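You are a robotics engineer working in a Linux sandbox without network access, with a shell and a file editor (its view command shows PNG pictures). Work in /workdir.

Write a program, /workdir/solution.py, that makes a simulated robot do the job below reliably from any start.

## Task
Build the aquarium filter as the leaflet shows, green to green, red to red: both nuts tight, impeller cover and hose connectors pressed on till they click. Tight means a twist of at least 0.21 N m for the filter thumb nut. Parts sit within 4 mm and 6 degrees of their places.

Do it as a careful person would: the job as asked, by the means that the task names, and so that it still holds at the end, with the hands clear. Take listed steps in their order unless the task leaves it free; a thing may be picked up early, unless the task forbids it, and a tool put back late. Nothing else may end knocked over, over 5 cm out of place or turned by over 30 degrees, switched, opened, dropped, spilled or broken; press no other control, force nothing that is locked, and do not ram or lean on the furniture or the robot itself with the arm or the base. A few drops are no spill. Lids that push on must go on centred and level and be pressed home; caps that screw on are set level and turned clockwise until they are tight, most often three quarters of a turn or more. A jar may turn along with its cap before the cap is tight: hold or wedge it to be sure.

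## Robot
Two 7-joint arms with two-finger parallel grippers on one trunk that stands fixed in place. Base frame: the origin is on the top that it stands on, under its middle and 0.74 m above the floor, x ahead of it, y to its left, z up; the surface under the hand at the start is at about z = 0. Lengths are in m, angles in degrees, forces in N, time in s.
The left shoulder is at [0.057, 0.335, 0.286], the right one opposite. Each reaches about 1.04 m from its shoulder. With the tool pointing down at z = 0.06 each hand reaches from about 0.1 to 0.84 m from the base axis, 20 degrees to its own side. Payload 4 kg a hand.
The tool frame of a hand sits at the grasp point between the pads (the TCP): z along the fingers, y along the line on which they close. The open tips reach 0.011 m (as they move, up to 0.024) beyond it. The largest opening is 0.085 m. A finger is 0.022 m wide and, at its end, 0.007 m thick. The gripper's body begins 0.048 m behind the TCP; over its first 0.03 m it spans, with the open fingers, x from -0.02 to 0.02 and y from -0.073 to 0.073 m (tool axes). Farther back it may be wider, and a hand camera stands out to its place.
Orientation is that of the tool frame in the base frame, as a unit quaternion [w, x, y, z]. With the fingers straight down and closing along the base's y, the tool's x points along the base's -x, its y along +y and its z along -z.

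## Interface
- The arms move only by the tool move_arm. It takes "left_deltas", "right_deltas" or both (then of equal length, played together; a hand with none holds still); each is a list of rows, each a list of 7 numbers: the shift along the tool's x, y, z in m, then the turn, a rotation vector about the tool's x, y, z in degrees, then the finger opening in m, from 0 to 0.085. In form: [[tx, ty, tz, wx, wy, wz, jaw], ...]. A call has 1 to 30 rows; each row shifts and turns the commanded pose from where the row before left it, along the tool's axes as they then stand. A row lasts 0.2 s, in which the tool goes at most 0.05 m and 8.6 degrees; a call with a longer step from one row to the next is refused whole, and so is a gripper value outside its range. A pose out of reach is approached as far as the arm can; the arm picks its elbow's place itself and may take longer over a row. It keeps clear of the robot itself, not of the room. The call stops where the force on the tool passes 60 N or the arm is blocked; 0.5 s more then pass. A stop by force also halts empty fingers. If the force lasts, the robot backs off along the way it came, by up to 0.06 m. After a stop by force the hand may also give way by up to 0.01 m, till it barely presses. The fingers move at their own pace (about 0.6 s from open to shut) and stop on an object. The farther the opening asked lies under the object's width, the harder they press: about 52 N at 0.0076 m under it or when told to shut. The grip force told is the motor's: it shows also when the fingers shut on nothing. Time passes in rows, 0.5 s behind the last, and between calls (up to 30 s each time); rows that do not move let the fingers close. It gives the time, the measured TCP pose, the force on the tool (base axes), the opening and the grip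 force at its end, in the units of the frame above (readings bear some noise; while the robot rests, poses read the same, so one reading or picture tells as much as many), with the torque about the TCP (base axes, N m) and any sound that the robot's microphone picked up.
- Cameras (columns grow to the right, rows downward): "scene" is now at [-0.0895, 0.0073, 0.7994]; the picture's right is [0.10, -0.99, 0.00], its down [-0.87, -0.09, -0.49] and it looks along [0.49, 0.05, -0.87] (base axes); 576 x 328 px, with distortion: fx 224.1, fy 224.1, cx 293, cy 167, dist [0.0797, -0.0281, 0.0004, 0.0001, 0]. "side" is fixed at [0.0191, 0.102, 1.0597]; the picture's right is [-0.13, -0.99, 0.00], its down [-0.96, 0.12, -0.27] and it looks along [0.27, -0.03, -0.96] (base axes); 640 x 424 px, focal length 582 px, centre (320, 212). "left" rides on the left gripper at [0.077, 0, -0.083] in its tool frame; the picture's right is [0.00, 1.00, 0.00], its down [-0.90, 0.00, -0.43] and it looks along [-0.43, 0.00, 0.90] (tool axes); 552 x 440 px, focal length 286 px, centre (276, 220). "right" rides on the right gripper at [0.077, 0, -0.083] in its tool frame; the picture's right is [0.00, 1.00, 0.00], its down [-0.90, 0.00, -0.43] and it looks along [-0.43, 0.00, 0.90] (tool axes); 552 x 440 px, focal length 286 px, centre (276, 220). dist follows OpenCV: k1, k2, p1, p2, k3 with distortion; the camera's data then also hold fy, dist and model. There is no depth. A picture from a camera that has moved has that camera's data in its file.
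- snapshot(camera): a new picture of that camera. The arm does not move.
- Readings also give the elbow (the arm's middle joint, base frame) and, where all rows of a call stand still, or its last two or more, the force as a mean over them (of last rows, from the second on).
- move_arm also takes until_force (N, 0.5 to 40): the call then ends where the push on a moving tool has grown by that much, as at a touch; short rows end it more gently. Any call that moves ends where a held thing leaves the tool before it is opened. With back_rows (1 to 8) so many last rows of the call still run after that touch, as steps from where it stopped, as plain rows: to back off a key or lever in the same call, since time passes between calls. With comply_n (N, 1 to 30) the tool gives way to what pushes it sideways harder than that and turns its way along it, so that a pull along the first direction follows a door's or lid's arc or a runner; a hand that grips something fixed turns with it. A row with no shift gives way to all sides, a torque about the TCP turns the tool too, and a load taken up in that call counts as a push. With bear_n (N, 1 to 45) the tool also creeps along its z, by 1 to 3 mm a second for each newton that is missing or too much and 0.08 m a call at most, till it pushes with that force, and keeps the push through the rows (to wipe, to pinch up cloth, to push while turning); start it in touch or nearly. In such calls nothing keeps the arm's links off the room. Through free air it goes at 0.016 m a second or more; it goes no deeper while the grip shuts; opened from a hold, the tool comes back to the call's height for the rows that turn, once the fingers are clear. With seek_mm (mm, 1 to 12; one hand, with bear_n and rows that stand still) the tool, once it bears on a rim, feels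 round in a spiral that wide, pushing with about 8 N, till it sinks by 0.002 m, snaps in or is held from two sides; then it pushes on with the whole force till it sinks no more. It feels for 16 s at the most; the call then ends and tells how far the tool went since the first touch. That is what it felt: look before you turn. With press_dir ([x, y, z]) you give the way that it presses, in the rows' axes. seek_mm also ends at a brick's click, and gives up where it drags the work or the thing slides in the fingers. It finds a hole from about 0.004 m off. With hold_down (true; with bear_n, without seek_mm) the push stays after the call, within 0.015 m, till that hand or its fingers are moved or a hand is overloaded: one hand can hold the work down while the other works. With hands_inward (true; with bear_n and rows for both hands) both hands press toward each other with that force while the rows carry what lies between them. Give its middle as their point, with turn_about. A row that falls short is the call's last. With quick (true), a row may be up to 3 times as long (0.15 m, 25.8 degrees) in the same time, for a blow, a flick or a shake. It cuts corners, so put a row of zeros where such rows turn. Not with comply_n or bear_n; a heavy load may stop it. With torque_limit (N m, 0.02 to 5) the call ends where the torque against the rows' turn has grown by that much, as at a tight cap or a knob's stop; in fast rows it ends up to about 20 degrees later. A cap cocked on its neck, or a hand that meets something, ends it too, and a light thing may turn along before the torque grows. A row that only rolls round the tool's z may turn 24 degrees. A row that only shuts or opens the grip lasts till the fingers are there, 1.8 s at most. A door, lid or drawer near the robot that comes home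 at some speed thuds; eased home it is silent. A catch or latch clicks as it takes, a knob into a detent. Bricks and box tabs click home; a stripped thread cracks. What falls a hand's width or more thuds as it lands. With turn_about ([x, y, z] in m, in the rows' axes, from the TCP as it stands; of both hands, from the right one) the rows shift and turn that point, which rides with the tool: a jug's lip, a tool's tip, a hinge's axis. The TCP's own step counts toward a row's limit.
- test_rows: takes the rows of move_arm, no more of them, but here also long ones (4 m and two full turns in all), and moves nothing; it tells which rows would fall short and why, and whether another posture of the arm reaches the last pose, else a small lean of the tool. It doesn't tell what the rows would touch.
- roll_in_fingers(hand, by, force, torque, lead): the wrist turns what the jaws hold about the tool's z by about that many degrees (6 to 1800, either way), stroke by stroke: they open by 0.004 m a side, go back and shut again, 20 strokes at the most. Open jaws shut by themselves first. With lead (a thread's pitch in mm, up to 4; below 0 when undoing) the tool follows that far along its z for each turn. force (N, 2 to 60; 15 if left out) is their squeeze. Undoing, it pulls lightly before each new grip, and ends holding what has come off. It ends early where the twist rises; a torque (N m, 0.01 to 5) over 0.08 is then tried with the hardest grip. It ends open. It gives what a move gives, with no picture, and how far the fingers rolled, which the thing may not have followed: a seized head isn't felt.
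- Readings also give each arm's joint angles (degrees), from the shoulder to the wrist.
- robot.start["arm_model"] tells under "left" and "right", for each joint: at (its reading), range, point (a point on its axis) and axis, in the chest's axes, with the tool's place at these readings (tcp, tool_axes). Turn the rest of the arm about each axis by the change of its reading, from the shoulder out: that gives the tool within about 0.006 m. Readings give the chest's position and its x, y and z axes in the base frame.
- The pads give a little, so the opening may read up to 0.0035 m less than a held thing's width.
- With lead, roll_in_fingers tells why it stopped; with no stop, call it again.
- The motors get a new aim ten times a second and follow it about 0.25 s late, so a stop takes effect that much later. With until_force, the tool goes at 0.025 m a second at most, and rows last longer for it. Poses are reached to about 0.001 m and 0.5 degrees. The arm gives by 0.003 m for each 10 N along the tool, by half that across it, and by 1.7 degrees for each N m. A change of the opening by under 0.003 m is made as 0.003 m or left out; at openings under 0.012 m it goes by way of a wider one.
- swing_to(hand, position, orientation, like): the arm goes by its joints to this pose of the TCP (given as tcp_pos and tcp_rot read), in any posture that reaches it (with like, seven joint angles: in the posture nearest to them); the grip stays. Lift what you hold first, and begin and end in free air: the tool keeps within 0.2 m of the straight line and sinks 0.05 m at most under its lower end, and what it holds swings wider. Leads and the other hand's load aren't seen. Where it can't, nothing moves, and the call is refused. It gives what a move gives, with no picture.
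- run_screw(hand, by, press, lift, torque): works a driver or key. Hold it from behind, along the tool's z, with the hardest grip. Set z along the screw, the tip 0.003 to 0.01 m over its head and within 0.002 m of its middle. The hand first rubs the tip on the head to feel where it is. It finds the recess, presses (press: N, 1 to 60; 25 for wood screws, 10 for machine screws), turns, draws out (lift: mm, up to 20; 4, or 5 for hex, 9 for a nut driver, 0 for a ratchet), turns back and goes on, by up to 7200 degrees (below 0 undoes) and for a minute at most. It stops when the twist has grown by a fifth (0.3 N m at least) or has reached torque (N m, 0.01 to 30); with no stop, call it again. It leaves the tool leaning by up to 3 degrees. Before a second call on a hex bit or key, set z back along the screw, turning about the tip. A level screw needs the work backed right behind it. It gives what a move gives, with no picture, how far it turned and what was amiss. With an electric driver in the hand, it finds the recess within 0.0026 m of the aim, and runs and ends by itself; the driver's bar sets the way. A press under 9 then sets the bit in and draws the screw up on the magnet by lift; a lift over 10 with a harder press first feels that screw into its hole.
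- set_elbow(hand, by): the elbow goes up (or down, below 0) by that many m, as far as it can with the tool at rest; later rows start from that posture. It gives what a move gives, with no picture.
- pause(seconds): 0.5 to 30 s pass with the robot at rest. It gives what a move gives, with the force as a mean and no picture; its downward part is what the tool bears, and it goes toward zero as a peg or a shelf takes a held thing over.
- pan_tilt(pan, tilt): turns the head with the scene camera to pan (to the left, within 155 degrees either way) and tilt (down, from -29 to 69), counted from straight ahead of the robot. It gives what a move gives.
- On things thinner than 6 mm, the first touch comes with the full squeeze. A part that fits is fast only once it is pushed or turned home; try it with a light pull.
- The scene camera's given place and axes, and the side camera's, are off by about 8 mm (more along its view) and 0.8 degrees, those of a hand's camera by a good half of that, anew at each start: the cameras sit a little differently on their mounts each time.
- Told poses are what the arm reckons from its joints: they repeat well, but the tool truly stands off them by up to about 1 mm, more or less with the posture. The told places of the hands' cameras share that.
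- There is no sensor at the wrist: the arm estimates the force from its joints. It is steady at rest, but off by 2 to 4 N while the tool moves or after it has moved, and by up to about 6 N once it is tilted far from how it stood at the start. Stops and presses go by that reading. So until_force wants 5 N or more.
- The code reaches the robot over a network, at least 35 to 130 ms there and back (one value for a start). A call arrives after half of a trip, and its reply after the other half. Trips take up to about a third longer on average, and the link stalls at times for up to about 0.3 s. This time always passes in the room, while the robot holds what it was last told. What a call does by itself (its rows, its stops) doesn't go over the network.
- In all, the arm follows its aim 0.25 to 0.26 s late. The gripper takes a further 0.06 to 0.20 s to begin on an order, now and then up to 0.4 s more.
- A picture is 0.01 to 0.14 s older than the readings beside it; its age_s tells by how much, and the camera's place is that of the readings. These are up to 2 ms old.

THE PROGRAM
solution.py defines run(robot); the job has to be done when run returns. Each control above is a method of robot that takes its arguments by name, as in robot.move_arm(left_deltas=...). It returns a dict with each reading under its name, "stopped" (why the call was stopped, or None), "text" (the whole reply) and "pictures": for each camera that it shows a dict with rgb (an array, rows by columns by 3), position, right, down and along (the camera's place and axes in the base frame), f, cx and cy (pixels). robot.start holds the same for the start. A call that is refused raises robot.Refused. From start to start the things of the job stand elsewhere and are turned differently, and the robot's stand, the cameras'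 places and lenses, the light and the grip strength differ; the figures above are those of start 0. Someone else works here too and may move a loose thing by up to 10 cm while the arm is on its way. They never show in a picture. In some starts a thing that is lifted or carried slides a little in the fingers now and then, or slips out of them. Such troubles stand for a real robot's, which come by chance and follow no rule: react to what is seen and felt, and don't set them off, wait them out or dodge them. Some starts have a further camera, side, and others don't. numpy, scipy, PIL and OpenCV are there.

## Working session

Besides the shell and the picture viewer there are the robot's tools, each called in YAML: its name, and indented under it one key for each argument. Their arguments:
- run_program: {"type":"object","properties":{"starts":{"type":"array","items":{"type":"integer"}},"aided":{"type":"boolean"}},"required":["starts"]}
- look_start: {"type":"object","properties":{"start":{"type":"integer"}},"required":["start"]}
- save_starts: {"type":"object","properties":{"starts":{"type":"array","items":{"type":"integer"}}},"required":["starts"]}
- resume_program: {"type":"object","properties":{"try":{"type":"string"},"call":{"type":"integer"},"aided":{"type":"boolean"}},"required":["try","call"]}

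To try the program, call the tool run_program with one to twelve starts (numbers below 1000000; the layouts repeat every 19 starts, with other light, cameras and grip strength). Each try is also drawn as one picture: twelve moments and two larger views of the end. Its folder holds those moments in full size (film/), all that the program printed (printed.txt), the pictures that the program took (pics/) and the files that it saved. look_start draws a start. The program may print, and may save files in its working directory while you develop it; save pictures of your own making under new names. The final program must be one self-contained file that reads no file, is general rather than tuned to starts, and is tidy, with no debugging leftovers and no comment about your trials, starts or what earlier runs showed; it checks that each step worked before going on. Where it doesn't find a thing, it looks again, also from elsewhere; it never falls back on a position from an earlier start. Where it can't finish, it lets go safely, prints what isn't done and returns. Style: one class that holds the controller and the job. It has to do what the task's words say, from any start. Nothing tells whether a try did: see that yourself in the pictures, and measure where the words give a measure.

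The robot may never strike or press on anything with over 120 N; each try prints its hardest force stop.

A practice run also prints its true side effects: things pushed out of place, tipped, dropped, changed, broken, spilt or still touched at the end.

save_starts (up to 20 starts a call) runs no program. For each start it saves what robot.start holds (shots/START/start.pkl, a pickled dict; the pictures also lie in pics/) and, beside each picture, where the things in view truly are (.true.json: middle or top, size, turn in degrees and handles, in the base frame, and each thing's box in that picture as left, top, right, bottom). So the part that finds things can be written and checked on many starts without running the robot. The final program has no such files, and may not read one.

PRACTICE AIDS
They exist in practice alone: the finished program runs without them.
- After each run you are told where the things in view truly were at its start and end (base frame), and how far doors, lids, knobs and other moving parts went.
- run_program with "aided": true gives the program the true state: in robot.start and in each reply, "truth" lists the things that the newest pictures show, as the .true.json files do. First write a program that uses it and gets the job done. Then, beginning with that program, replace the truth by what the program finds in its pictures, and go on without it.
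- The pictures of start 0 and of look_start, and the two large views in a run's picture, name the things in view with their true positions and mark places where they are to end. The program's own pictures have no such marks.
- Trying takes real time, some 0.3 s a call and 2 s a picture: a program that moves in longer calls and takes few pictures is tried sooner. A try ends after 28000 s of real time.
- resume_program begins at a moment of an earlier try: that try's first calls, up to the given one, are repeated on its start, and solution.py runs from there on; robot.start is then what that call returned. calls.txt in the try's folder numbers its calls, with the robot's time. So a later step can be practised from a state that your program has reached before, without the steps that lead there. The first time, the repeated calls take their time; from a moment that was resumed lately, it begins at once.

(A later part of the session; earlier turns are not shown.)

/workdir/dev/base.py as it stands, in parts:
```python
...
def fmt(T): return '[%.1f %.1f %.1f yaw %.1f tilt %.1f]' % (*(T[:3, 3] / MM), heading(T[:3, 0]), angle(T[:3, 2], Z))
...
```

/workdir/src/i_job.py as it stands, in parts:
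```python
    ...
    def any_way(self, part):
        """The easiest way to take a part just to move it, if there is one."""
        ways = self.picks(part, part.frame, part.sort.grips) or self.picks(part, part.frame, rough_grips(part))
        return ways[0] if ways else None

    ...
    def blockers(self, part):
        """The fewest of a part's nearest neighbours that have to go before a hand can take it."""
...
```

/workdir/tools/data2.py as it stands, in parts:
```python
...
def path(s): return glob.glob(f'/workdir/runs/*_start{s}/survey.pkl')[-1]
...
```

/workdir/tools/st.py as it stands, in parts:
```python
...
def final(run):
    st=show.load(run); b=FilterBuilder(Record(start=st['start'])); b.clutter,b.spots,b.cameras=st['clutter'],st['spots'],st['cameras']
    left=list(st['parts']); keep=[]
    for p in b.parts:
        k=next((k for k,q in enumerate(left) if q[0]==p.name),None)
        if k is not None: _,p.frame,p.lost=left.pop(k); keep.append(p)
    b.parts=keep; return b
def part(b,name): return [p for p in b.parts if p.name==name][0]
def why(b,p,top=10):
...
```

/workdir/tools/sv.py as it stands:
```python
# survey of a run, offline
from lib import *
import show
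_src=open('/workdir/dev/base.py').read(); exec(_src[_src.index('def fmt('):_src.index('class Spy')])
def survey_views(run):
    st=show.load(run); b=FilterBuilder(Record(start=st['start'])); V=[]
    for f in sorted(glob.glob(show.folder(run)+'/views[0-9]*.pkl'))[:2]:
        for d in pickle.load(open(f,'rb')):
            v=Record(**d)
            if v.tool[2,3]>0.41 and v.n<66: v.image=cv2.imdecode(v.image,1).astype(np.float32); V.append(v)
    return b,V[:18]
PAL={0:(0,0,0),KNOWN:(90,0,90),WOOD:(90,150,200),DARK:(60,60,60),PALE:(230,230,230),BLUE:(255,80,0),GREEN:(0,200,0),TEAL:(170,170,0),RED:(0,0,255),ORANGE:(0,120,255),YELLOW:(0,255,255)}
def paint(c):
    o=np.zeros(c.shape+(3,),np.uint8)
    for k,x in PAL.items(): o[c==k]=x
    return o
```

```bash
cd /workdir && sed -n 260,500p src/i_job.py; cat src/z_run.py; ls tools dev
```

```text
    def cramp(self, frame):
        """How awkward it is to get a hand straight down to the seats of the round parts, with the case at this pose."""
        costs = []
        for name, x, z in LEAFLET:
            sort = KINDS[name]
            if sort.round:
                goals = [frame @ pose(x * MM, 0, z * MM) @ twin @ sort.grips[0].frame for twin in sort.upright]
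                costs.append(min(self.easiest(hand, goals, OPEN / 2, self.filter)[0] for hand in HANDS))
        return max(costs)

    def make_room(self):
        """Slides the empty case a little way if some of its seats are out of the hands' reach."""
        self.find(self.filter)
        here = self.filter.frame
        if self.cramp(here) > 6:
            frames = [turn(Z, way) @ pose(0.04) @ turn(Z, -way) @ here @ turn(Z, yaw) for way in ALL_ROUND for yaw in (0, -12, 12)]
            ways = self.picks(self.filter, here, self.filter.sort.grips)
            for frame, way in itertools.product(sorted(self.roomy(self.filter, frames), key=self.cramp)[:5], ways):
                if self.placing(way, [frame])[0] < 6:
                    self.grasp(way)
                    self.move(at_height(frame @ inverse(way.hold), self.aim[2, 3]), 0.002)
                    self.let_go()
                    return self.track(self.filter, self.look(), 0.003)

    def turn_head(self, part):
        """Turns the mast's plate off a part close by, if nothing stands in its sweep; tells whether it did."""
        (pan, tilt), place = self.reading['head pan, tilt'], part.frame[:2, 3]
        goal = float(np.clip(heading(place) - math.copysign(90, place[1]), -80, 80))
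        if np.linalg.norm(place) > 0.16 or abs(goal - pan) < 10:
            return False
        sweep = np.concatenate([mast(turned) for turned in np.linspace(pan, goal, 10)])
        sweep, things = sweep[abs(sweep[:, 2] - 0.1) < MM], self.things()
        if (cdist(things[:, :3], sweep[:, :3]) - sweep[:, 3]).min() < 0:
            return False
        self.call('pan_tilt', pan=goal, tilt=min(tilt, 60))
        self.bodies = {hand: self.body(hand) for hand in HANDS}
        return True

    def any_way(self, part):
        """The easiest way to take a part just to move it, if there is one."""
        ways = self.picks(part, part.frame, part.sort.grips) or self.picks(part, part.frame, rough_grips(part))
        return ways[0] if ways else None

    def move_aside(self, part):
        """Puts a part on another, free place; tells whether a hand could take it."""
        way = self.any_way(part)
        if way:
            self.shunned.append(part.frame[:2, 3])
            self.pick(way)
            self.unload()
        return bool(way)

    def blockers(self, part):
        """The fewest of a part's nearest neighbours that have to go before a hand can take it."""
        def apart(other):
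            return cdist(balls_on(other), balls_on(part)).min()

        parts = self.parts
        near = sorted((other for other in self.standing(part) if other.name not in ('case', 'stand', 'grid')), key=apart)[:3]
        for group in [*([other] for other in near), near]:
            self.parts = [other for other in parts if all(other is not gone for gone in group)]
            way, self.parts = self.any_way(part), parts
            if way:
                return group
        return []

    def make_way(self, part):
        """Frees a part that none of its grips gets at: from the mast's plate, by a rough grip, or from a neighbour."""
        freed = self.turn_head(part) or self.move_aside(part) or any(map(self.move_aside, self.blockers(part)))
        self.expect(freed, f'no hand can take the {part.name}')

    def shut_in(self, part):
        """Whether no hand could take a part once the filter is closed."""
        closed = with_part(self.filter.sort, KINDS['lid'], pose(z=RIM))
        parts, self.parts = self.parts, [Record(sort=closed, frame=self.filter.frame, lost=False)]
        takeable = any(way.cost < 12 for grip in part.sort.grips for way in self.picks(part, part.frame, [grip]))
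        self.parts = parts
        return not takeable

    def clear_round_case(self):
        """Moves aside those of the last parts that lie too close by the case."""
        self.find(self.filter)
        for part in [part for part in self.parts if part.name in ('nut', 'red connector', 'green connector')]:
            if self.load:
                self.unload()
            self.find(part)
            for _ in range(3):
                if self.shut_in(part):
                    self.make_way(part)

    def fetch(self, part, seat):
        """Gets the part into a hand so that it can go in, by way of the table if need be; gives its turned seat."""
        for _ in range(7):
            self.find(self.filter)
            if self.load:
                turned = self.seating(self.load, seat)[1]
                if turned is not None:
                    return turned
                self.set_down(self.stopover([self.load], seat)[1])
            self.find(part)
            way = self.direct_way(part, part.frame, seat)
            if way:
                self.pick(way)
                continue
            ways = self.picks(part, part.frame, part.sort.grips)
            if ways:
                way, frame = self.stopover(ways, seat)
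                self.pick(way)
                self.set_down(frame)
            else:
                self.make_way(part)
        raise RuntimeError(f'the {part.name} cannot be taken so that it goes in')

    def bring(self, part, seat):
        """Has the part held in the mouth of its seat; gives the seat, turned to suit the hold."""
        if self.load and self.load.part is not part:
            self.unload()
        self.find(self.filter)
        if not self.load:
            self.find(part)
            way = self.started(part, seat) and self.direct_way(part, part.frame, seat)
            if way:
                self.grasp(way)
                way.entered = True
                return self.standing_in(part, seat)[1]
        seat = self.fetch(part, seat)
        self.line_up(seat)
        self.enter(seat)
        return seat

    def install(self, part, seat):
        """Puts a part in and checks it: by its click, by its twist, or by touch and sight."""
        if not part.fast:
            seat = self.bring(part, seat)
            finish = self.press_home if part.name in SNAP_ON else self.screw_tight if part.name == 'nut' else self.slide_in
            finish(seat)
            bottomed = self.height_over(seat) < 0.003 and self.felt('finger_force') > 10
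            self.let_go()
            if not part.fast:
                self.confirm(part, seat, 0.007 if bottomed else 0.0035)
        off, turned = self.standing_in(part, seat)
        self.parts, self.shunned = [other for other in self.parts if other is not part], []
        self.filter.sort = with_part(self.filter.sort, part.sort, seat if part.fast else pose(*off[:2]) @ turned)

    def get_clear(self):
        """After a setback, sorts out what is still in the hand and backs off. What is held fast is let go."""
        self.call('pause', seconds=1.0)
        self.aims[self.hand] = self.tool()
        self.ease()
        load = self.held
        if load and not load.part.fast and not self.grasps():
            load.part.frame, load.part.lost, self.load = self.tool() @ load.hold, True, None
        elif load and load.entered:
            load.entered = False
            if load.part.fast or self.glide(raised(self.aim, load.part.sort.entry + 0.01), 0.004, until_force=7):
                self.let_go()
        if not self.held:
            self.glide(at_height(self.aim, max(self.aim[2, 3], TRAVEL_HEIGHT)), 0.015)
            self.set_jaw(OPEN)

    def recover(self):
        """Gets clear, puts down a part whose hold is in doubt or keeps failing, and looks what has changed."""
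        self.get_clear()
        if self.load:
            self.load.setbacks += 1
            if self.load.setbacks > 2 or not self.load.sure:
                self.failed.append(self.load)
                self.unload()
        elif self.cameras.keys() == set(HANDS):
            self.look_round(self.aim[:3, 3])
        for part in self.missing():
            self.find(part)

    def persist(self, step, *arguments):
        """Tries a step till it has worked."""
        setback = None
        for _ in range(TRIES):
            try:
                if setback:
                    self.recover()
                return step(*arguments)
            except (RuntimeError, self.robot.Refused) as trouble:
                setback = trouble
                self.note(trouble)
        raise RuntimeError(setback)

    def note(self, trouble):
        pass

    def build(self):
        todo = list(LEAFLET)
        try:
            for self.hand in HANDS:
                self.glide(at_height(self.aim, SURVEY_HEIGHT))
            self.persist(self.survey)
            self.persist(self.make_room)
            self.persist(self.clear_round_case)
            while todo:
                name, x, z = todo[0]
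                part = min((part for part in self.parts if part.name == name), key=lambda part: part.lost)
                self.persist(self.install, part, pose(x * MM, 0, z * MM))
                todo.pop(0)
        except RuntimeError as trouble:
            print(f'Stopped: {trouble}. Not fitted: {", ".join(name for name, _, _ in todo)}.')
        self.finish()

    def finish(self):
        """Sets down what is still held and takes the hand away."""
        try:
            if self.load:
                self.get_clear()
            if self.load:
                self.unload()
            self.glide(raised(self.aim, 0.08))
        except (RuntimeError, self.robot.Refused) as trouble:
            print(f'The hand could not be cleared: {trouble}.')


def run(robot):
    FilterBuilder(robot).build()
dev:
base.py
collect.py
collect2.py
exp1.py
exp2.py
exp3.py
exp4.py
model.py
trace.py

tools:
b1.py
b2.py
b2s.py
b3.py
b4.py
b5.py
b6.py
b7.py
b8.py
ba.py
bench.py
build.py
cal1.pkl
cal1.py
cal2.py
cmap.py
col1.py
core.py
data.py
data2.py
dbg1.py
dbg2.py
dbg3.py
det1.py
det2.py
ed.py
explore_base.py
fing.py
geo0.py
geo1.py
geo2.py
lg.sh
lib.py
mast.py
montage.py
plan1.py
plot.py
rect.py
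show.py
slips.py
st.py
stock.py
sv.py
t0.py
t_conn.py
t_ik.py
truth.py
```

```bash
cd /workdir && cat tools/plan1.py tools/st.py tools/lib.py tools/build.py tools/ed.py; cat dev/base.py dev/trace.py
```

```text
# offline: survey from a recorded dataset, then plan every step
from lib import *
_src=open('/workdir/dev/base.py').read(); exec(_src[_src.index('def fmt('):_src.index('class Spy')])
import time
def stocked(s):
    if s>28:
        import show
        run=('012_start%d' if s<38 else '015_start%d')%s; b=FilterBuilder(Record(start=show.load(run)['start'])); V=[v for v in show.views(run)[:18] if v.tool[2,3]>0.41]
    else:
      d=pickle.load(open(glob.glob(f'/workdir/runs/010_start{s}/survey.pkl')[-1],'rb')); b=FilterBuilder(Record(start=d['start'])); V=[]
      for e in d['views']:
        v=Record(**e); v.image=cv2.imdecode(v.image,1).astype(np.float32)
        v.body=np.concatenate([b.frame_balls()]+[beads(forward(b.chains[h],v.joints[h])[1][1:6],0.05) for h in HANDS]); V.append(v)
    b.tour=lambda hand,goals:[v for v in V if v.hand==hand]; b.survey(); return b
def cached(s,fresh=False):
    f=f'/tmp/stock{s}.pkl'
    if fresh or not os.path.exists(f):
        b=stocked(s); pickle.dump((b.robot.start,[(p.frame,p.lost) for p in b.parts],b.clutter,b.spots),open(f,'wb'))
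    st,P,c,sp=pickle.load(open(f,'rb')); b=FilterBuilder(Record(start=st)); b.clutter,b.spots=c,sp
    for p,(f,l) in zip(b.parts,P): p.frame,p.lost=f,l
    return b
class Dry(FilterBuilder):
    """Plans with instant moves."""
    def call(self,control,**k):
        if control=='pan_tilt': self.reading['head pan, tilt']=[k['pan'],60]; self.txt+=' pan%d'%k['pan']
    def grasp(self,way):
        way.part.frame=way.part.frame@way.twin; self.hand=way.hand; self.load=way; way.taken=way.part.frame@inverse(way.hold); self.aims[way.hand]=way.taken
        self.txt+=' %s%s%d %.1f'%('' if way.part.name==self.now else way.part.name[:5]+':',way.hand[0],way.grip.lean,way.cost)
    pick=grasp
    def move(self,goal,pace=0): self.aims[self.hand]=goal
    def let_go(self): self.load.part.frame=self.aim@self.load.hold; self.load=None
    def look(self): pass
    def track(self,*a): pass
    def set_down(self,frame): self.load.part.frame=frame; self.load=None; self.txt+='>t%.0f'%angle(frame[:3,2],Z)
def plan(b,s):
    b.__class__=Dry; b.txt='cramp %.1f'%b.cramp(b.filter.frame); b.now=''; t0=time.process_time()
    try: b.make_room(); b.clear_round_case()
    except RuntimeError as e: b.txt+=' ***%s'%e
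    b.txt+=' %.1f %.0fs'%(b.cramp(b.filter.frame),time.process_time()-t0)
    for name,x,z in LEAFLET:
        t=time.process_time(); part=[p for p in b.parts if p.name==name][0]; seat=pose(x*MM,0,z*MM); b.txt+='|'+name[:5]; b.now=name
        try: b.fetch(part,seat); b.txt+='+%.1f'%b.seating(b.load,seat)[0]
        except RuntimeError as e: b.txt+=' ***%s'%e
        b.load=None; b.parts=[p for p in b.parts if p is not part]; b.filter.sort=with_part(b.filter.sort,part.sort,seat); dt=time.process_time()-t
        b.txt+=' %.0fs'%dt if dt>5 else ''
    print(s,b.txt,'total %.0fs'%(time.process_time()-t0),flush=True)
if __name__=='__main__':
    for s in map(int,sys.argv[1:]): plan(cached(s,'FRESH' in os.environ),s)
# builder in the final state of a run
from sv import *
def final(run):
    st=show.load(run); b=FilterBuilder(Record(start=st['start'])); b.clutter,b.spots,b.cameras=st['clutter'],st['spots'],st['cameras']
    left=list(st['parts']); keep=[]
    for p in b.parts:
        k=next((k for k,q in enumerate(left) if q[0]==p.name),None)
        if k is not None: _,p.frame,p.lost=left.pop(k); keep.append(p)
    b.parts=keep; return b
def part(b,name): return [p for p in b.parts if p.name==name][0]
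def why(b,p,top=10):
    print(p.name,fmt(p.frame)); rows=[]
    for grip in p.sort.grips:
        for k,t in enumerate([p.frame@t@grip.frame for t in p.sort.twins]):
            if not points_down(t): continue
            t2=raised(t,max(0,MM-lowest(gripper(grip.width),t))); whole=gripper(min(OPEN,grip.width+.008),True)
            if lowest(whole,t2)<0: continue
            fr=[raised(t2,h) for h in (0,.02,.05,.1,.17)]
            for h in HANDS:
                c=b.stances(h,[t2],0.16)[1].min()
                r=dict(parts=min((clearance(whole,fr,balls_on(q)).min(),q.name) for q in b.standing(p)),clutter=(clearance(whole,fr,b.clutter).min(),''),body0=(clearance(whole,fr[:2],b.bodies[h]).min(),''),body=(clearance(whole,fr,b.bodies[h]).min(),''))
                rows.append((min(r['parts'][0],r['clutter'][0],r['body'][0]-.002)-(0.02 if c>20 else 0),h[0],grip.lean,'w%.0f'%(grip.width/MM),grip.fits,'toolz',t2[:3,2].round(2),'x',t2[:3,0].round(1),'cost %.1f'%c,{a:(round(x/MM),n) if n else round(x/MM) for a,(x,n) in r.items()}))
    for r in sorted(rows,key=lambda r:-r[0])[:top]: print('  ',*r[1:])
import glob,os,sys,pickle,json
sys.path.insert(0,'/workdir/tools')
from montage import montage
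SRC=''.join(open(f).read() for f in sorted(glob.glob('/workdir/src/[a-y]_*.py')))
if open('/workdir/tools/core.py').read()!=SRC: open('/workdir/tools/core.%d'%os.getpid(),'w').write(SRC); os.rename('/workdir/tools/core.%d'%os.getpid(),'/workdir/tools/core.py')
from core import *
import core
def draw(view,items,scale=2,crop=None,gain=1.3,hiders=True):
    im=np.clip(view.image[...,::-1],0,255)/255.; im=(255*im**(1/gain)).astype(np.uint8)
    pts=[]
    for form,frame in items:
        p=probe(form,frame,view,view.hiders if hiders else [],2)
        if p is not None: pts.append((p.pixels,(p.weight*(np.abs(p.offset)<0.8)).max(1)))
    x0,y0,x1,y1=0,0,im.shape[1],im.shape[0]
    if crop and pts:
        a=np.concatenate([p for p,_ in pts]); c=(a.min(0)+a.max(0))/2; h=max(a.max(0)-a.min(0))/2+12
        x0,y0=c-h; scale=crop/(2*h); size=(crop,crop)
    else: size=(int(x1*scale),int(y1*scale))
    im=cv2.warpAffine(im,np.array([[scale,0,-x0*scale],[0,scale,-y0*scale]]),size,flags=cv2.INTER_CUBIC)
    for p,w in pts:
        for q,k in zip(p,w): cv2.circle(im,tuple(np.rint((q-[x0,y0])*scale*16).astype(int)),16,(0,255,0) if k>0.4 else (255,0,255),-1,cv2.LINE_AA,4)
    return im
import glob,sys
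src=''.join(open(f).read() for f in sorted(glob.glob('/workdir/src/[a-y]_*.py')))
if len(sys.argv)>1:
    for f in sys.argv[1:]: src+='\n\n'+open(f).read()
else: src+=open('/workdir/src/z_run.py').read()
open('/workdir/solution.py','w').write(src); compile(src,'solution.py','exec'); print(len(src.splitlines()),'lines')
def sub(f,a,b,n=1):
    f='/workdir/'+f; s=open(f).read(); assert s.count(a)>=1,(f,a); open(f,'w').write(s.replace(a,b) if n==0 else s.replace(a,b,n))
def between(f,a,b,new):
    f='/workdir/'+f; s=open(f).read(); i=s.index(a); j=s.index(b,i+1) if b else len(s); open(f,'w').write(s[:i]+new+s[j:])
import pickle, time, traceback, os
np.set_printoptions(suppress=True, linewidth=200, precision=2)
LOGF = open('log.txt', 'w', buffering=1)
def log(*a): print(*a, file=LOGF)
def fmt(T): return '[%.1f %.1f %.1f yaw %.1f tilt %.1f]' % (*(T[:3, 3] / MM), heading(T[:3, 0]), angle(T[:3, 2], Z))
def fmtw(T):
    t = twist_of(T); return '(%.2f %.2f %.2f | %.2f %.2f %.2f)' % (*(t[:3] / MM), *np.degrees(t[3:]))
TRUE = {'filter case': 'case', 'drip stand': 'stand', 'filter impeller': 'impeller', 'impeller cover': 'cover', 'filter grid': 'grid',
        'carbon cartridge': 'carbon cartridge', 'blue filter foam': 'blue foam', 'black filter foam': 'black foam', 'filter lid': 'lid',
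        'filter thumb nut': 'nut', 'red hose connector': 'red connector', 'green hose connector': 'green connector'}
def true_frame(t):
    return pose(*t['centre']) @ turn(Z, t['yaw']) @ turn(Y, t['tilt'] if 'grid' not in t['name'] else 0) @ pose(z=-t['size'][2] / 2)
class Spy:
    def __init__(s, robot):
        s.robot, s.start, s.Refused, s.n, s.truth, s.hand = robot, robot.start, robot.Refused, 0, {}, 'right'
    def watch(s, o):
        T = o.get('truth') or []
        for t in T:
            old = s.seen.setdefault(t['name'], []); c = np.array(t['centre'])
            if any(np.linalg.norm(c - q) < 0.004 for q in old): continue
            held = s.dev and s.dev.load and TRUE.get(t['name']) == s.dev.load.part.name
            if len(old) >= (2 if t['name'] in ('filter grid', 'filter thumb nut') else 1) and not held: log('   TRUTH #%d' % s.n, t['name'], 'now', t['centre'], t['yaw'], t['tilt'], 'was', old[-1].tolist())
            if not held: old.append(c)
    dev = None; seen = {}
    def __getattr__(s, name):
        def f(**k):
            s.n += 1
            h = s.hand = k.get('hand') or ('left' if 'left_deltas' in k else 'right' if 'right_deltas' in k else s.hand)
            a = {x: y for x, y in k.items() if 'deltas' not in x and x not in ('orientation', 'like', 'hand')}
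            if 'position' in a: a['position'] = np.round(a['position'], 3).tolist()
            if name == 'move_arm':
                r = np.array(k[h + '_deltas']); a['rows'] = len(r); a['sum'] = np.round(r.sum(0)[:6] * [1e3, 1e3, 1e3, 1, 1, 1], 1).tolist(); a['jaw'] = round(float(r[-1, 6]) * 1e3, 1)
            try: o = getattr(s.robot, name)(**k)
            except s.robot.Refused as e:
                log('   #%d' % s.n, name, h, a, 'REFUSED', e); raise
            if name == 'test_rows':
                log('   #%d test' % s.n, h[0], len(k[h + '_deltas']), o['text'][:160].replace('\n', ' ')); return o
            s.watch(o)
            if name == 'snapshot': s.truth = o.get('truth'); log('   #%d snap' % s.n, k['camera'])
            elif h + '_tcp_pos' in o:
                extra = [l for l in o['text'].split('\n') if l.strip() and not l.startswith(('left_', 'right_', 'time', 'chest', 'head pan')) and 'joints allow' not in l and not l.startswith('truth')]
                log('   #%d t%.0f' % (s.n, o['time']), name, h[0], a, '->', (np.array(o[h + '_tcp_pos']) * 1e3).round(1).tolist(), 'F', o[h + '_wrist_force'], 'M', o[h + '_torque'],
                    'gap %.1f %.0fN' % (o[h + '_finger_gap'] * 1e3, o[h + '_finger_force']), 'STOP' if o['stopped'] else '', ' | '.join(extra).replace('; the commanded pose now lies on the row\'s line, as far along as the tool got', '')[:500],
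                    {x: y for x, y in o.items() if not x.startswith(('left', 'right', 'time', 'chest', 'head', 'text', 'stopped', 'pictures', 'truth'))} or '')
            return o
        return f
_match = match
def match(sort, frame, views, freedom, reach=12):
    f = _match(sort, frame, views, freedom, reach); f.start = frame; MATCHES.append(f); del MATCHES[:-40]; return f
MATCHES = []
_in_fingers = in_fingers
def in_fingers(*a):
    f = _in_fingers(*a); MATCHES.append(f); return f
_near_by = near_by
def near_by(sort, frame, *a):
    f = _near_by(sort, frame, *a); f.start = frame; NEAR.append(f); return f
NEAR = []
def tell(f): return 'score %.2f fill %.2f n %d %s' % (f.score, f.fill, f.count, fmtw(inverse(f.start) @ f.frame))
class Dev(FilterBuilder):
    views = []; setbacks = []
    def snap(self):
        v = super().snap(); v.n = self.robot.n; v.truth = self.robot.truth; v.notes = []; self.views.append(v)
        if len(self.views) > 30: self.flush(10)
        return v
    def flush(self, count):
        out = []
        for v in self.views[:count]:
            d = {k: x for k, x in vars(v).items() if k not in ('hiders', 'colours')}; d['image'] = cv2.imencode('.png', v.image.astype(np.uint8))[1]; out.append(d)
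        del self.views[:count]
        if out: pickle.dump(out, open('views%04d.pkl' % out[0]['n'], 'wb'))
    def calibrate(self, views):
        c = super().calibrate(views); log('calib %.2f' % c.score, fmtw(inverse(MOUNT) @ c.true), c.balance); return c
    def take_stock(self, views):
        t = time.process_time(); before = {id(p): p.lost for p in self.parts}; super().take_stock(views)
        log('stock %.0fs' % (time.process_time() - t), *['%s %s;' % (p.name, 'LOST' if p.lost else fmt(p.frame)) for p in self.parts if p.lost or before[id(p)]])
        for v in views: v.notes += [(p.sort.form, p.frame) for p in self.standing()]
    def err(self, name, sort, frame, view):
        c = carry(frame, sort.middle); T = [t for t in view.truth or [] if TRUE.get(t['name']) == name]
        if not T: return 'ERR ?'
        t = min(T, key=lambda t: np.linalg.norm(c - t['centre'])); e = (c - t['centre']) / MM
        if name == 'case': e = (carry(frame, [0, 0, 0.06]) - t['centre']) / MM
        return 'ERR %.1f %.1f %.1f tilt %.0f/%.0f%s' % (*e, angle(frame[:3, 2], Z), t['tilt'], ' BAD' if np.abs(e).max() > 3 else '')
    def track(self, part, view, *a):
        NEAR.clear()
        try: super().track(part, view, *a)
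        finally:
            f = NEAR[0]
            log('track', part.name, tell(f), fmt(f.frame), self.err(part.name, part.sort, f.frame, view), 'flip %.2f' % (NEAR[1].worth - f.worth) if len(NEAR) > 1 else ''); view.notes.append((part.sort.form, f.frame))
    def convey(self, goal):
        t = time.process_time(); ok = super().convey(goal); log('convey', ok, 'cpu %.1f' % (time.process_time() - t)); return ok
    def vault(self, goal, *a):
        ok = super().vault(goal, *a)
        if self.held or not ok: log('vault', ok, 'LOADED' if self.held else '')
        return ok
    def check_load(self, view):
        L = self.load; hold = L.hold; MATCHES.clear(); view.load = (L.part.name, L.hold, L.grip, L.score); view.others = [(p.name, p.frame) for p in self.parts if not p.lost and p is not L.part]
        try: super().check_load(view)
        finally:
            if MATCHES:
                f = MATCHES[-1]; view.notes.append((L.part.sort.form, f.frame)); view.held = f.frame
                log('load', L.part.name, 'score %.2f fill %.2f n %d tries %d' % (f.score, f.fill, f.count, len(MATCHES)), 'change', fmtw(inverse(view.tool) @ f.frame @ inverse(hold)), self.err(L.part.name, L.part.sort, f.frame, view))
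    def confirm(self, part, seat, leeway):
        try: super().confirm(part, seat, leeway)
        finally:
            v = self.views[-1]; off = self.standing_in(part, seat)[0]
            log('confirm', part.name, 'lost' if part.lost else '', 'off', (off / MM).round(1), 'leeway', leeway, 'tilt %.1f' % angle(part.frame[:3, 2], Z), self.err(part.name, part.sort, part.frame, v)); v.notes.append((part.sort.form, part.frame))
    def stopover(self, ways, seat):
        t = time.process_time()
        try: return super().stopover(ways, seat)
        finally:
            if time.process_time() - t > 15 and not os.path.exists('plan.pkl'):
                pickle.dump(({k: v for k, v in self.robot.start.items() if k != 'pictures'}, [(p.name, p.sort, p.frame, p.lost) for p in self.parts], self.clutter, self.spots, seat, ways[0].part.name), open('plan.pkl', 'wb'))
    def height_over(self, seat):
        if getattr(self, 'hn', 0) != self.robot.n: log('   at', fmtw(inverse(self.filter.frame @ seat) @ self.tool() @ self.load.hold))
        self.hn = self.robot.n; return super().height_over(seat)
    def grasp(self, way):
        log('pick', way.part.name, way.hand, 'lean', way.grip.lean, 'fits', way.grip.fits, 'cost %.1f' % way.cost, 'cpu %.0f' % time.process_time()); super().grasp(way)
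    def set_down(self, frame): log('set down', fmt(frame)); super().set_down(frame)
    def persist(self, step, *a): self.step = a[0].name if a else step.__name__; log('=====', self.step, '#%d' % self.robot.n); super().persist(step, *a)
    def note(self, trouble): log('SETBACK #%d' % self.robot.n, trouble); self.setbacks.append('%s #%d: %s' % (self.step, self.robot.n, str(trouble)[:50]))
    def dump(self):
        self.flush(99)
        pickle.dump(dict(start={k: v for k, v in self.robot.start.items() if k != 'pictures'}, parts=[(p.name, p.frame, p.lost) for p in self.parts], clutter=self.clutter, spots=self.spots, cameras=self.cameras), open('state.pkl', 'wb'))
def run(robot):
    d = Dev(Spy(robot)); d.robot.dev = d
    try: d.build()
    except Exception: log(traceback.format_exc()); print(traceback.format_exc()[-500:])
    log('END', d.setbacks); print(len(d.setbacks), 'setbacks'); d.dump()
```

```bash
cd /workdir/tools && export OMP_NUM_THREADS=1 && (FRESH=1 timeout 560 python3 plan1.py 19 20 21 22 23 24 25 26 27 28 > /tmp/p1a.txt 2>&1 & FRESH=1 timeout 560 python3 plan1.py 29 30 31 32 33 34 35 36 37 > /tmp/p1b.txt 2>&1; wait); cat /tmp/p1a.txt /tmp/p1b.txt
```

```text
19 cramp 1.2 1.2 2s|impel r0 1.3+6.8|cover l0 1.7+2.4|grid l0 3.9+2.3|grid r15 2.7+2.3|carbo l0 1.6+2.2|blue  l0 2.2+2.5|black l0 1.2+3.1|lid l0 1.4+1.4|nut l0 1.2+2.2|nut l0 1.2+3.1|red c r60 2.1>t0 l0 1.8+1.3|green l60 5.5>t0 l0 1.2+1.5 total 7s
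20 cramp 1.2 1.2 2s|impel r0 2.3+6.8|cover l0 1.7+2.4|grid r15 2.8+2.3|grid r30 3.3+2.5|carbo r0 1.3+2.2|blue  r0 1.7+2.1|black l15 2.6+2.3|lid l0 1.2+1.4|nut l0 1.2+2.2|nut l0 1.8+3.3|red c l100 1.4>t101 r60 1.7>t0 l0 1.7+1.3|green l0 1.4>t101 l60 1.9>t0 l0 1.2+1.6 total 9s
21 cramp 2.8 2.8 2s|impel r0 2.5+8.0|cover r45 1.1>t0 r0 3.2+3.5|grid r15 3.9+2.3|grid r15 4.5+2.3|carbo r0 2.1+2.7|blue  r0 1.4+2.2|black r0 1.2+2.2|lid r0 1.6+1.6|nut r0 1.3+3.9|nut r0 1.2+2.3|red c r120 1.3>t101 r60 1.3>t0 r0 1.2+1.7|green l15 3.0>t101 r60 2.3>t0 r0 3.2+1.4 total 10s
22 cramp 1.2 1.2 2s|impel l0 1.6+6.7|cover l0 1.2+2.4|grid r15 2.8+2.4|grid r15 2.2+2.4|carbo r0 2.2+2.4|blue  r0 1.2+2.3|black r15 2.4+2.3|lid l0 1.9+2.0|nut l0 1.7+2.2|nut r0 3.0+2.2|red c r0 1.1>t101 r60 2.1>t0 l0 2.3+1.3|green l60 1.3>t0 l0 1.2+2.4 total 8s
23 cramp 1.2 1.2 2s|impel r105 6.9>t76 r55 1.9>t0 r0 1.3+8.5|cover l0 6.4+2.5|grid r0 1.8+3.1|grid r0 1.3+2.4|carbo l0 1.8+2.2|blue  l0 1.6+2.1|black l0 1.2+2.1|lid l0 1.9+1.6|nut r0 3.2+3.9|nut l0 3.7+2.2|red c r60 1.6>t0 r0 2.6+2.3|green r80 1.1>t101 r60 2.0>t0 r0 2.1+1.3 total 10s
24 cramp 1.2 1.2 2s|impel r0 1.6+8.4|cover l0 1.7+2.5|grid r0 1.7+2.8|grid r0 1.2+2.3|carbo l0 1.7+2.2|blue  l15 3.5+2.1|black r0 1.9+2.2|lid r0 1.5+1.8|nut l0 3.1+2.3|nut l0 1.4+3.5|red c l0 1.4>t101 l60 1.4>t0 l0 1.6+1.3|green l15 2.0>t101 r60 2.3>t0 l0 1.7+1.4 total 9s
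25 cramp 1.2 1.2 2s|impel r0 1.3+7.2|cover l0 3.6+2.5|grid r15 2.7+2.8|grid r0 1.6+2.2|carbo l15 2.8+2.5|blue  l0 1.1+2.2|black l0 1.2+2.2|lid l0 1.5+1.5|nut l0 1.2+2.2|nut r0 4.1+2.2|red c l60 2.2>t0 r0 2.1+1.3|green r120 1.0>t101 l40 3.1>t0 l0 2.4+1.3 total 9s
26 cramp 1.2 1.2 2s|impel r0 1.3+7.6|cover l0 1.8+2.5|grid r0 2.1+2.2|grid r15 2.5+2.2|carbo r0 2.9+2.5|blue  r0 1.2+2.1|black l0 1.8+2.1|lid l0 1.2+1.6|nut l0 1.5+2.3|nut r0 2.0+2.2|red c r40 5.1>t0 r0 2.7+1.4|green r60 1.7>t0 l0 1.8+1.3 total 8s
27 cramp 10.5 case:r20 1.5 1.2 5s|impel l0 1.7+6.8|cover r55 3.6>t0 l0 2.4+2.5|grid l15 3.0+2.3|grid r0 1.7+3.3|carbo l0 1.7+2.3|blue  l0 1.3+2.2|black l15 4.5+2.2|lid l15 3.3+1.7|nut l20 1.3>t0 l0 1.4+2.3|nut l0 2.9+2.2|red c r60 1.6>t0 r0 2.6+3.3|green r40 2.6>t0 r0 3.2+1.8 total 14s
28 cramp 1.7 1.7 2s|impel r0 1.2+8.1|cover r35 1.2>t0 r0 1.2+3.6|grid r0 1.3+3.0|grid r0 1.6+2.5|carbo l0 1.6+2.2|blue  l0 1.6+2.1|black l0 1.2+2.1|lid l0 1.4+1.6|nut l0 3.3+2.8|nut l0 1.2+2.2|red c l60 1.4>t101 l40 1.5>t0 r0 3.3+1.9|green r40 2.1>t0 r0 3.4+1.3 total 9s
29 cramp 1.2 1.2 2s|impel l0 2.8+6.8|cover l0 1.1+2.5|grid r15 2.7+2.2|grid r0 1.2+2.6|carbo r15 2.5+3.1|blue  r0 1.2+2.9|black l0 1.7+2.1|lid l0 1.2+1.5|nut l0 2.6+2.3|nut l0 5.8+2.2|red c r60 1.9>t0 r0 3.1+2.6|green l60 5.0>t0 r0 3.1+1.3 total 8s
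30 cramp 1.2 1.2 2s|impel pan70 r55 14.8>t0 r0 2.1+8.4|cover r45 1.0>t0 r0 3.2+4.0|grid r0 1.2+2.8|grid r0 1.7+2.2|carbo l0 3.0+2.2|blue  r0 1.7+2.3|black l0 1.7+2.5|lid l0 1.4+1.5|nut l0 1.7+2.3|nut l0 1.2+2.7|red c l15 2.4>t101 r60 1.8>t0 l0 1.8+1.3|green r40 2.5>t0 l0 1.8+1.3 total 12s
31 cramp 1.6 1.6 2s|impel l0 2.1+6.9|cover l0 1.2+2.5|grid r15 2.9+2.6|grid r15 2.2+2.5|carbo r0 1.2+2.3|blue  r0 1.5+2.2|black l0 1.7+2.6|lid r0 1.6+1.5|nut r0 2.9+2.2|nut l0 1.7+3.3|red c l60 2.7>t0 l0 1.2+1.3|green l60 1.3>t0 l0 2.6+1.3 total 7s
32 cramp 3.4 green:l100 11.1>t101 3.4 4s|impel r0 1.9+9.2|cover r45 1.6>t0 r0 2.8+4.8|grid l0 1.7+2.2|grid l0 1.2+2.2|carbo l0 1.3+3.2|blue  l0 3.0+2.1|black l0 1.3+2.1|lid r0 2.3+3.2|nut r0 1.2+4.1|nut r0 3.2+3.1|red c r60 5.8>t101 r60 1.3>t0 r0 2.8+3.1|green l100 1.7>t101 l60 2.9>t0 l0 1.2+1.3 total 13s
33 cramp 1.2 1.2 4s|impel l0 1.7+6.8|cover l0 5.7+2.5|grid l0 2.0+2.2|grid l0 2.5+2.2|carbo l0 1.2+2.2|blue  r0 1.9+2.1|black r45 1.4>t0 r0 1.2+2.1|lid r0 1.1+1.5|nut r0 1.2+3.2|nut l0 1.7+2.4|red c r15 2.0>t101 r60 2.9>t0 r0 1.2+1.4 9s|green r60 1.0>t0 l0 3.6+1.3 total 19s
34 cramp 1.2 1.2 2s|impel r0 1.9+7.8|cover r0 1.2+3.4|grid r0 1.2+2.2|grid r15 2.2+2.8|carbo l0 2.3+2.3|blue  r0 1.9+2.1|black l0 1.6+2.6|lid l0 1.2+1.5|nut r0 2.5+3.6|nut l0 1.7+2.6|red c l15 1.2>t101 l60 1.4>t0 r0 1.5+1.6|green l15 2.2>t101 l60 1.4>t0 l0 1.2+1.3 total 10s
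35 cramp 1.2 1.2 2s|impel l0 1.7+6.7|cover l0 2.6+2.5|grid r0 2.1+3.1|grid r0 1.2+2.5|carbo l0 1.8+2.2|blue  r0 1.9+2.7|black l0 1.6+2.3|lid l30 3.8+1.6|nut l0 1.6+2.3|nut l0 1.5+2.7|red c r60 3.3>t0 r0 1.1+2.2|green r0 1.3>t101 r60 1.3>t0 r0 1.1+1.3 total 8s
36 cramp 1.2 1.2 2s|impel r0 1.2+6.8|cover l0 3.3+2.4|grid r0 2.1+2.3|grid r0 1.2+2.4|carbo l0 1.8+2.5|blue  l0 1.2+2.9|black l0 1.2+3.4|lid l15 2.4+1.4|nut l20 1.2>t0 r0 3.7+2.1|nut l0 1.7+3.2|red c l60 1.7>t0 l0 1.2+1.3|green l60 2.8>t0 l0 1.2+1.9 total 10s
37 cramp 1.2 1.2 2s|impel l0 1.6+6.7|cover l0 2.3+2.5|grid r0 2.1+2.3|grid r15 2.5+2.2|carbo l0 2.5+2.2|blue  l0 1.2+2.1|black l0 1.1+2.3|lid r0 1.6+1.7|nut l0 2.4+2.3|nut l0 1.2+2.5|red c r40 2.7>t0 r0 3.1+1.3|green r15 2.2>t101 r40 3.4>t0 l0 1.7+1.3 total 8s
```

```bash
cd /workdir/tools && export OMP_NUM_THREADS=1 && cat > /tmp/t1.py <<'E'
import sys; sys.path.insert(0,'/workdir/tools')
from st import *
import time
for run,name in (('017_start89','green connector'),('017_start86','impeller')):
    b=final(run); p=part(b,name); p.lost=False
    b.clutter[:,3]=0.004
    t=time.time(); w=b.any_way(p); print(run,name,fmt(p.frame), w and (w.hand,w.grip.lean,w.grip.rough,w.cost), time.time()-t)
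    if not w: why(b,p,5); print([q.name for q in b.blockers(p)])
E
python3 /tmp/t1.py; cd /workdir; python3 tools/build.py dev/base.py dev/trace.py
```

```text
017_start89 green connector [153.4 -308.5 15.8 yaw 149.9 tilt 100.9] ('left', 0, True, np.float64(7.1602337149068305)) 4.4849021434783936
017_start86 impeller [463.5 57.1 7.3 yaw -77.6 tilt 74.8] ('right', 20, True, np.float64(1.5591861110742016)) 5.626108646392822
1911 lines
```

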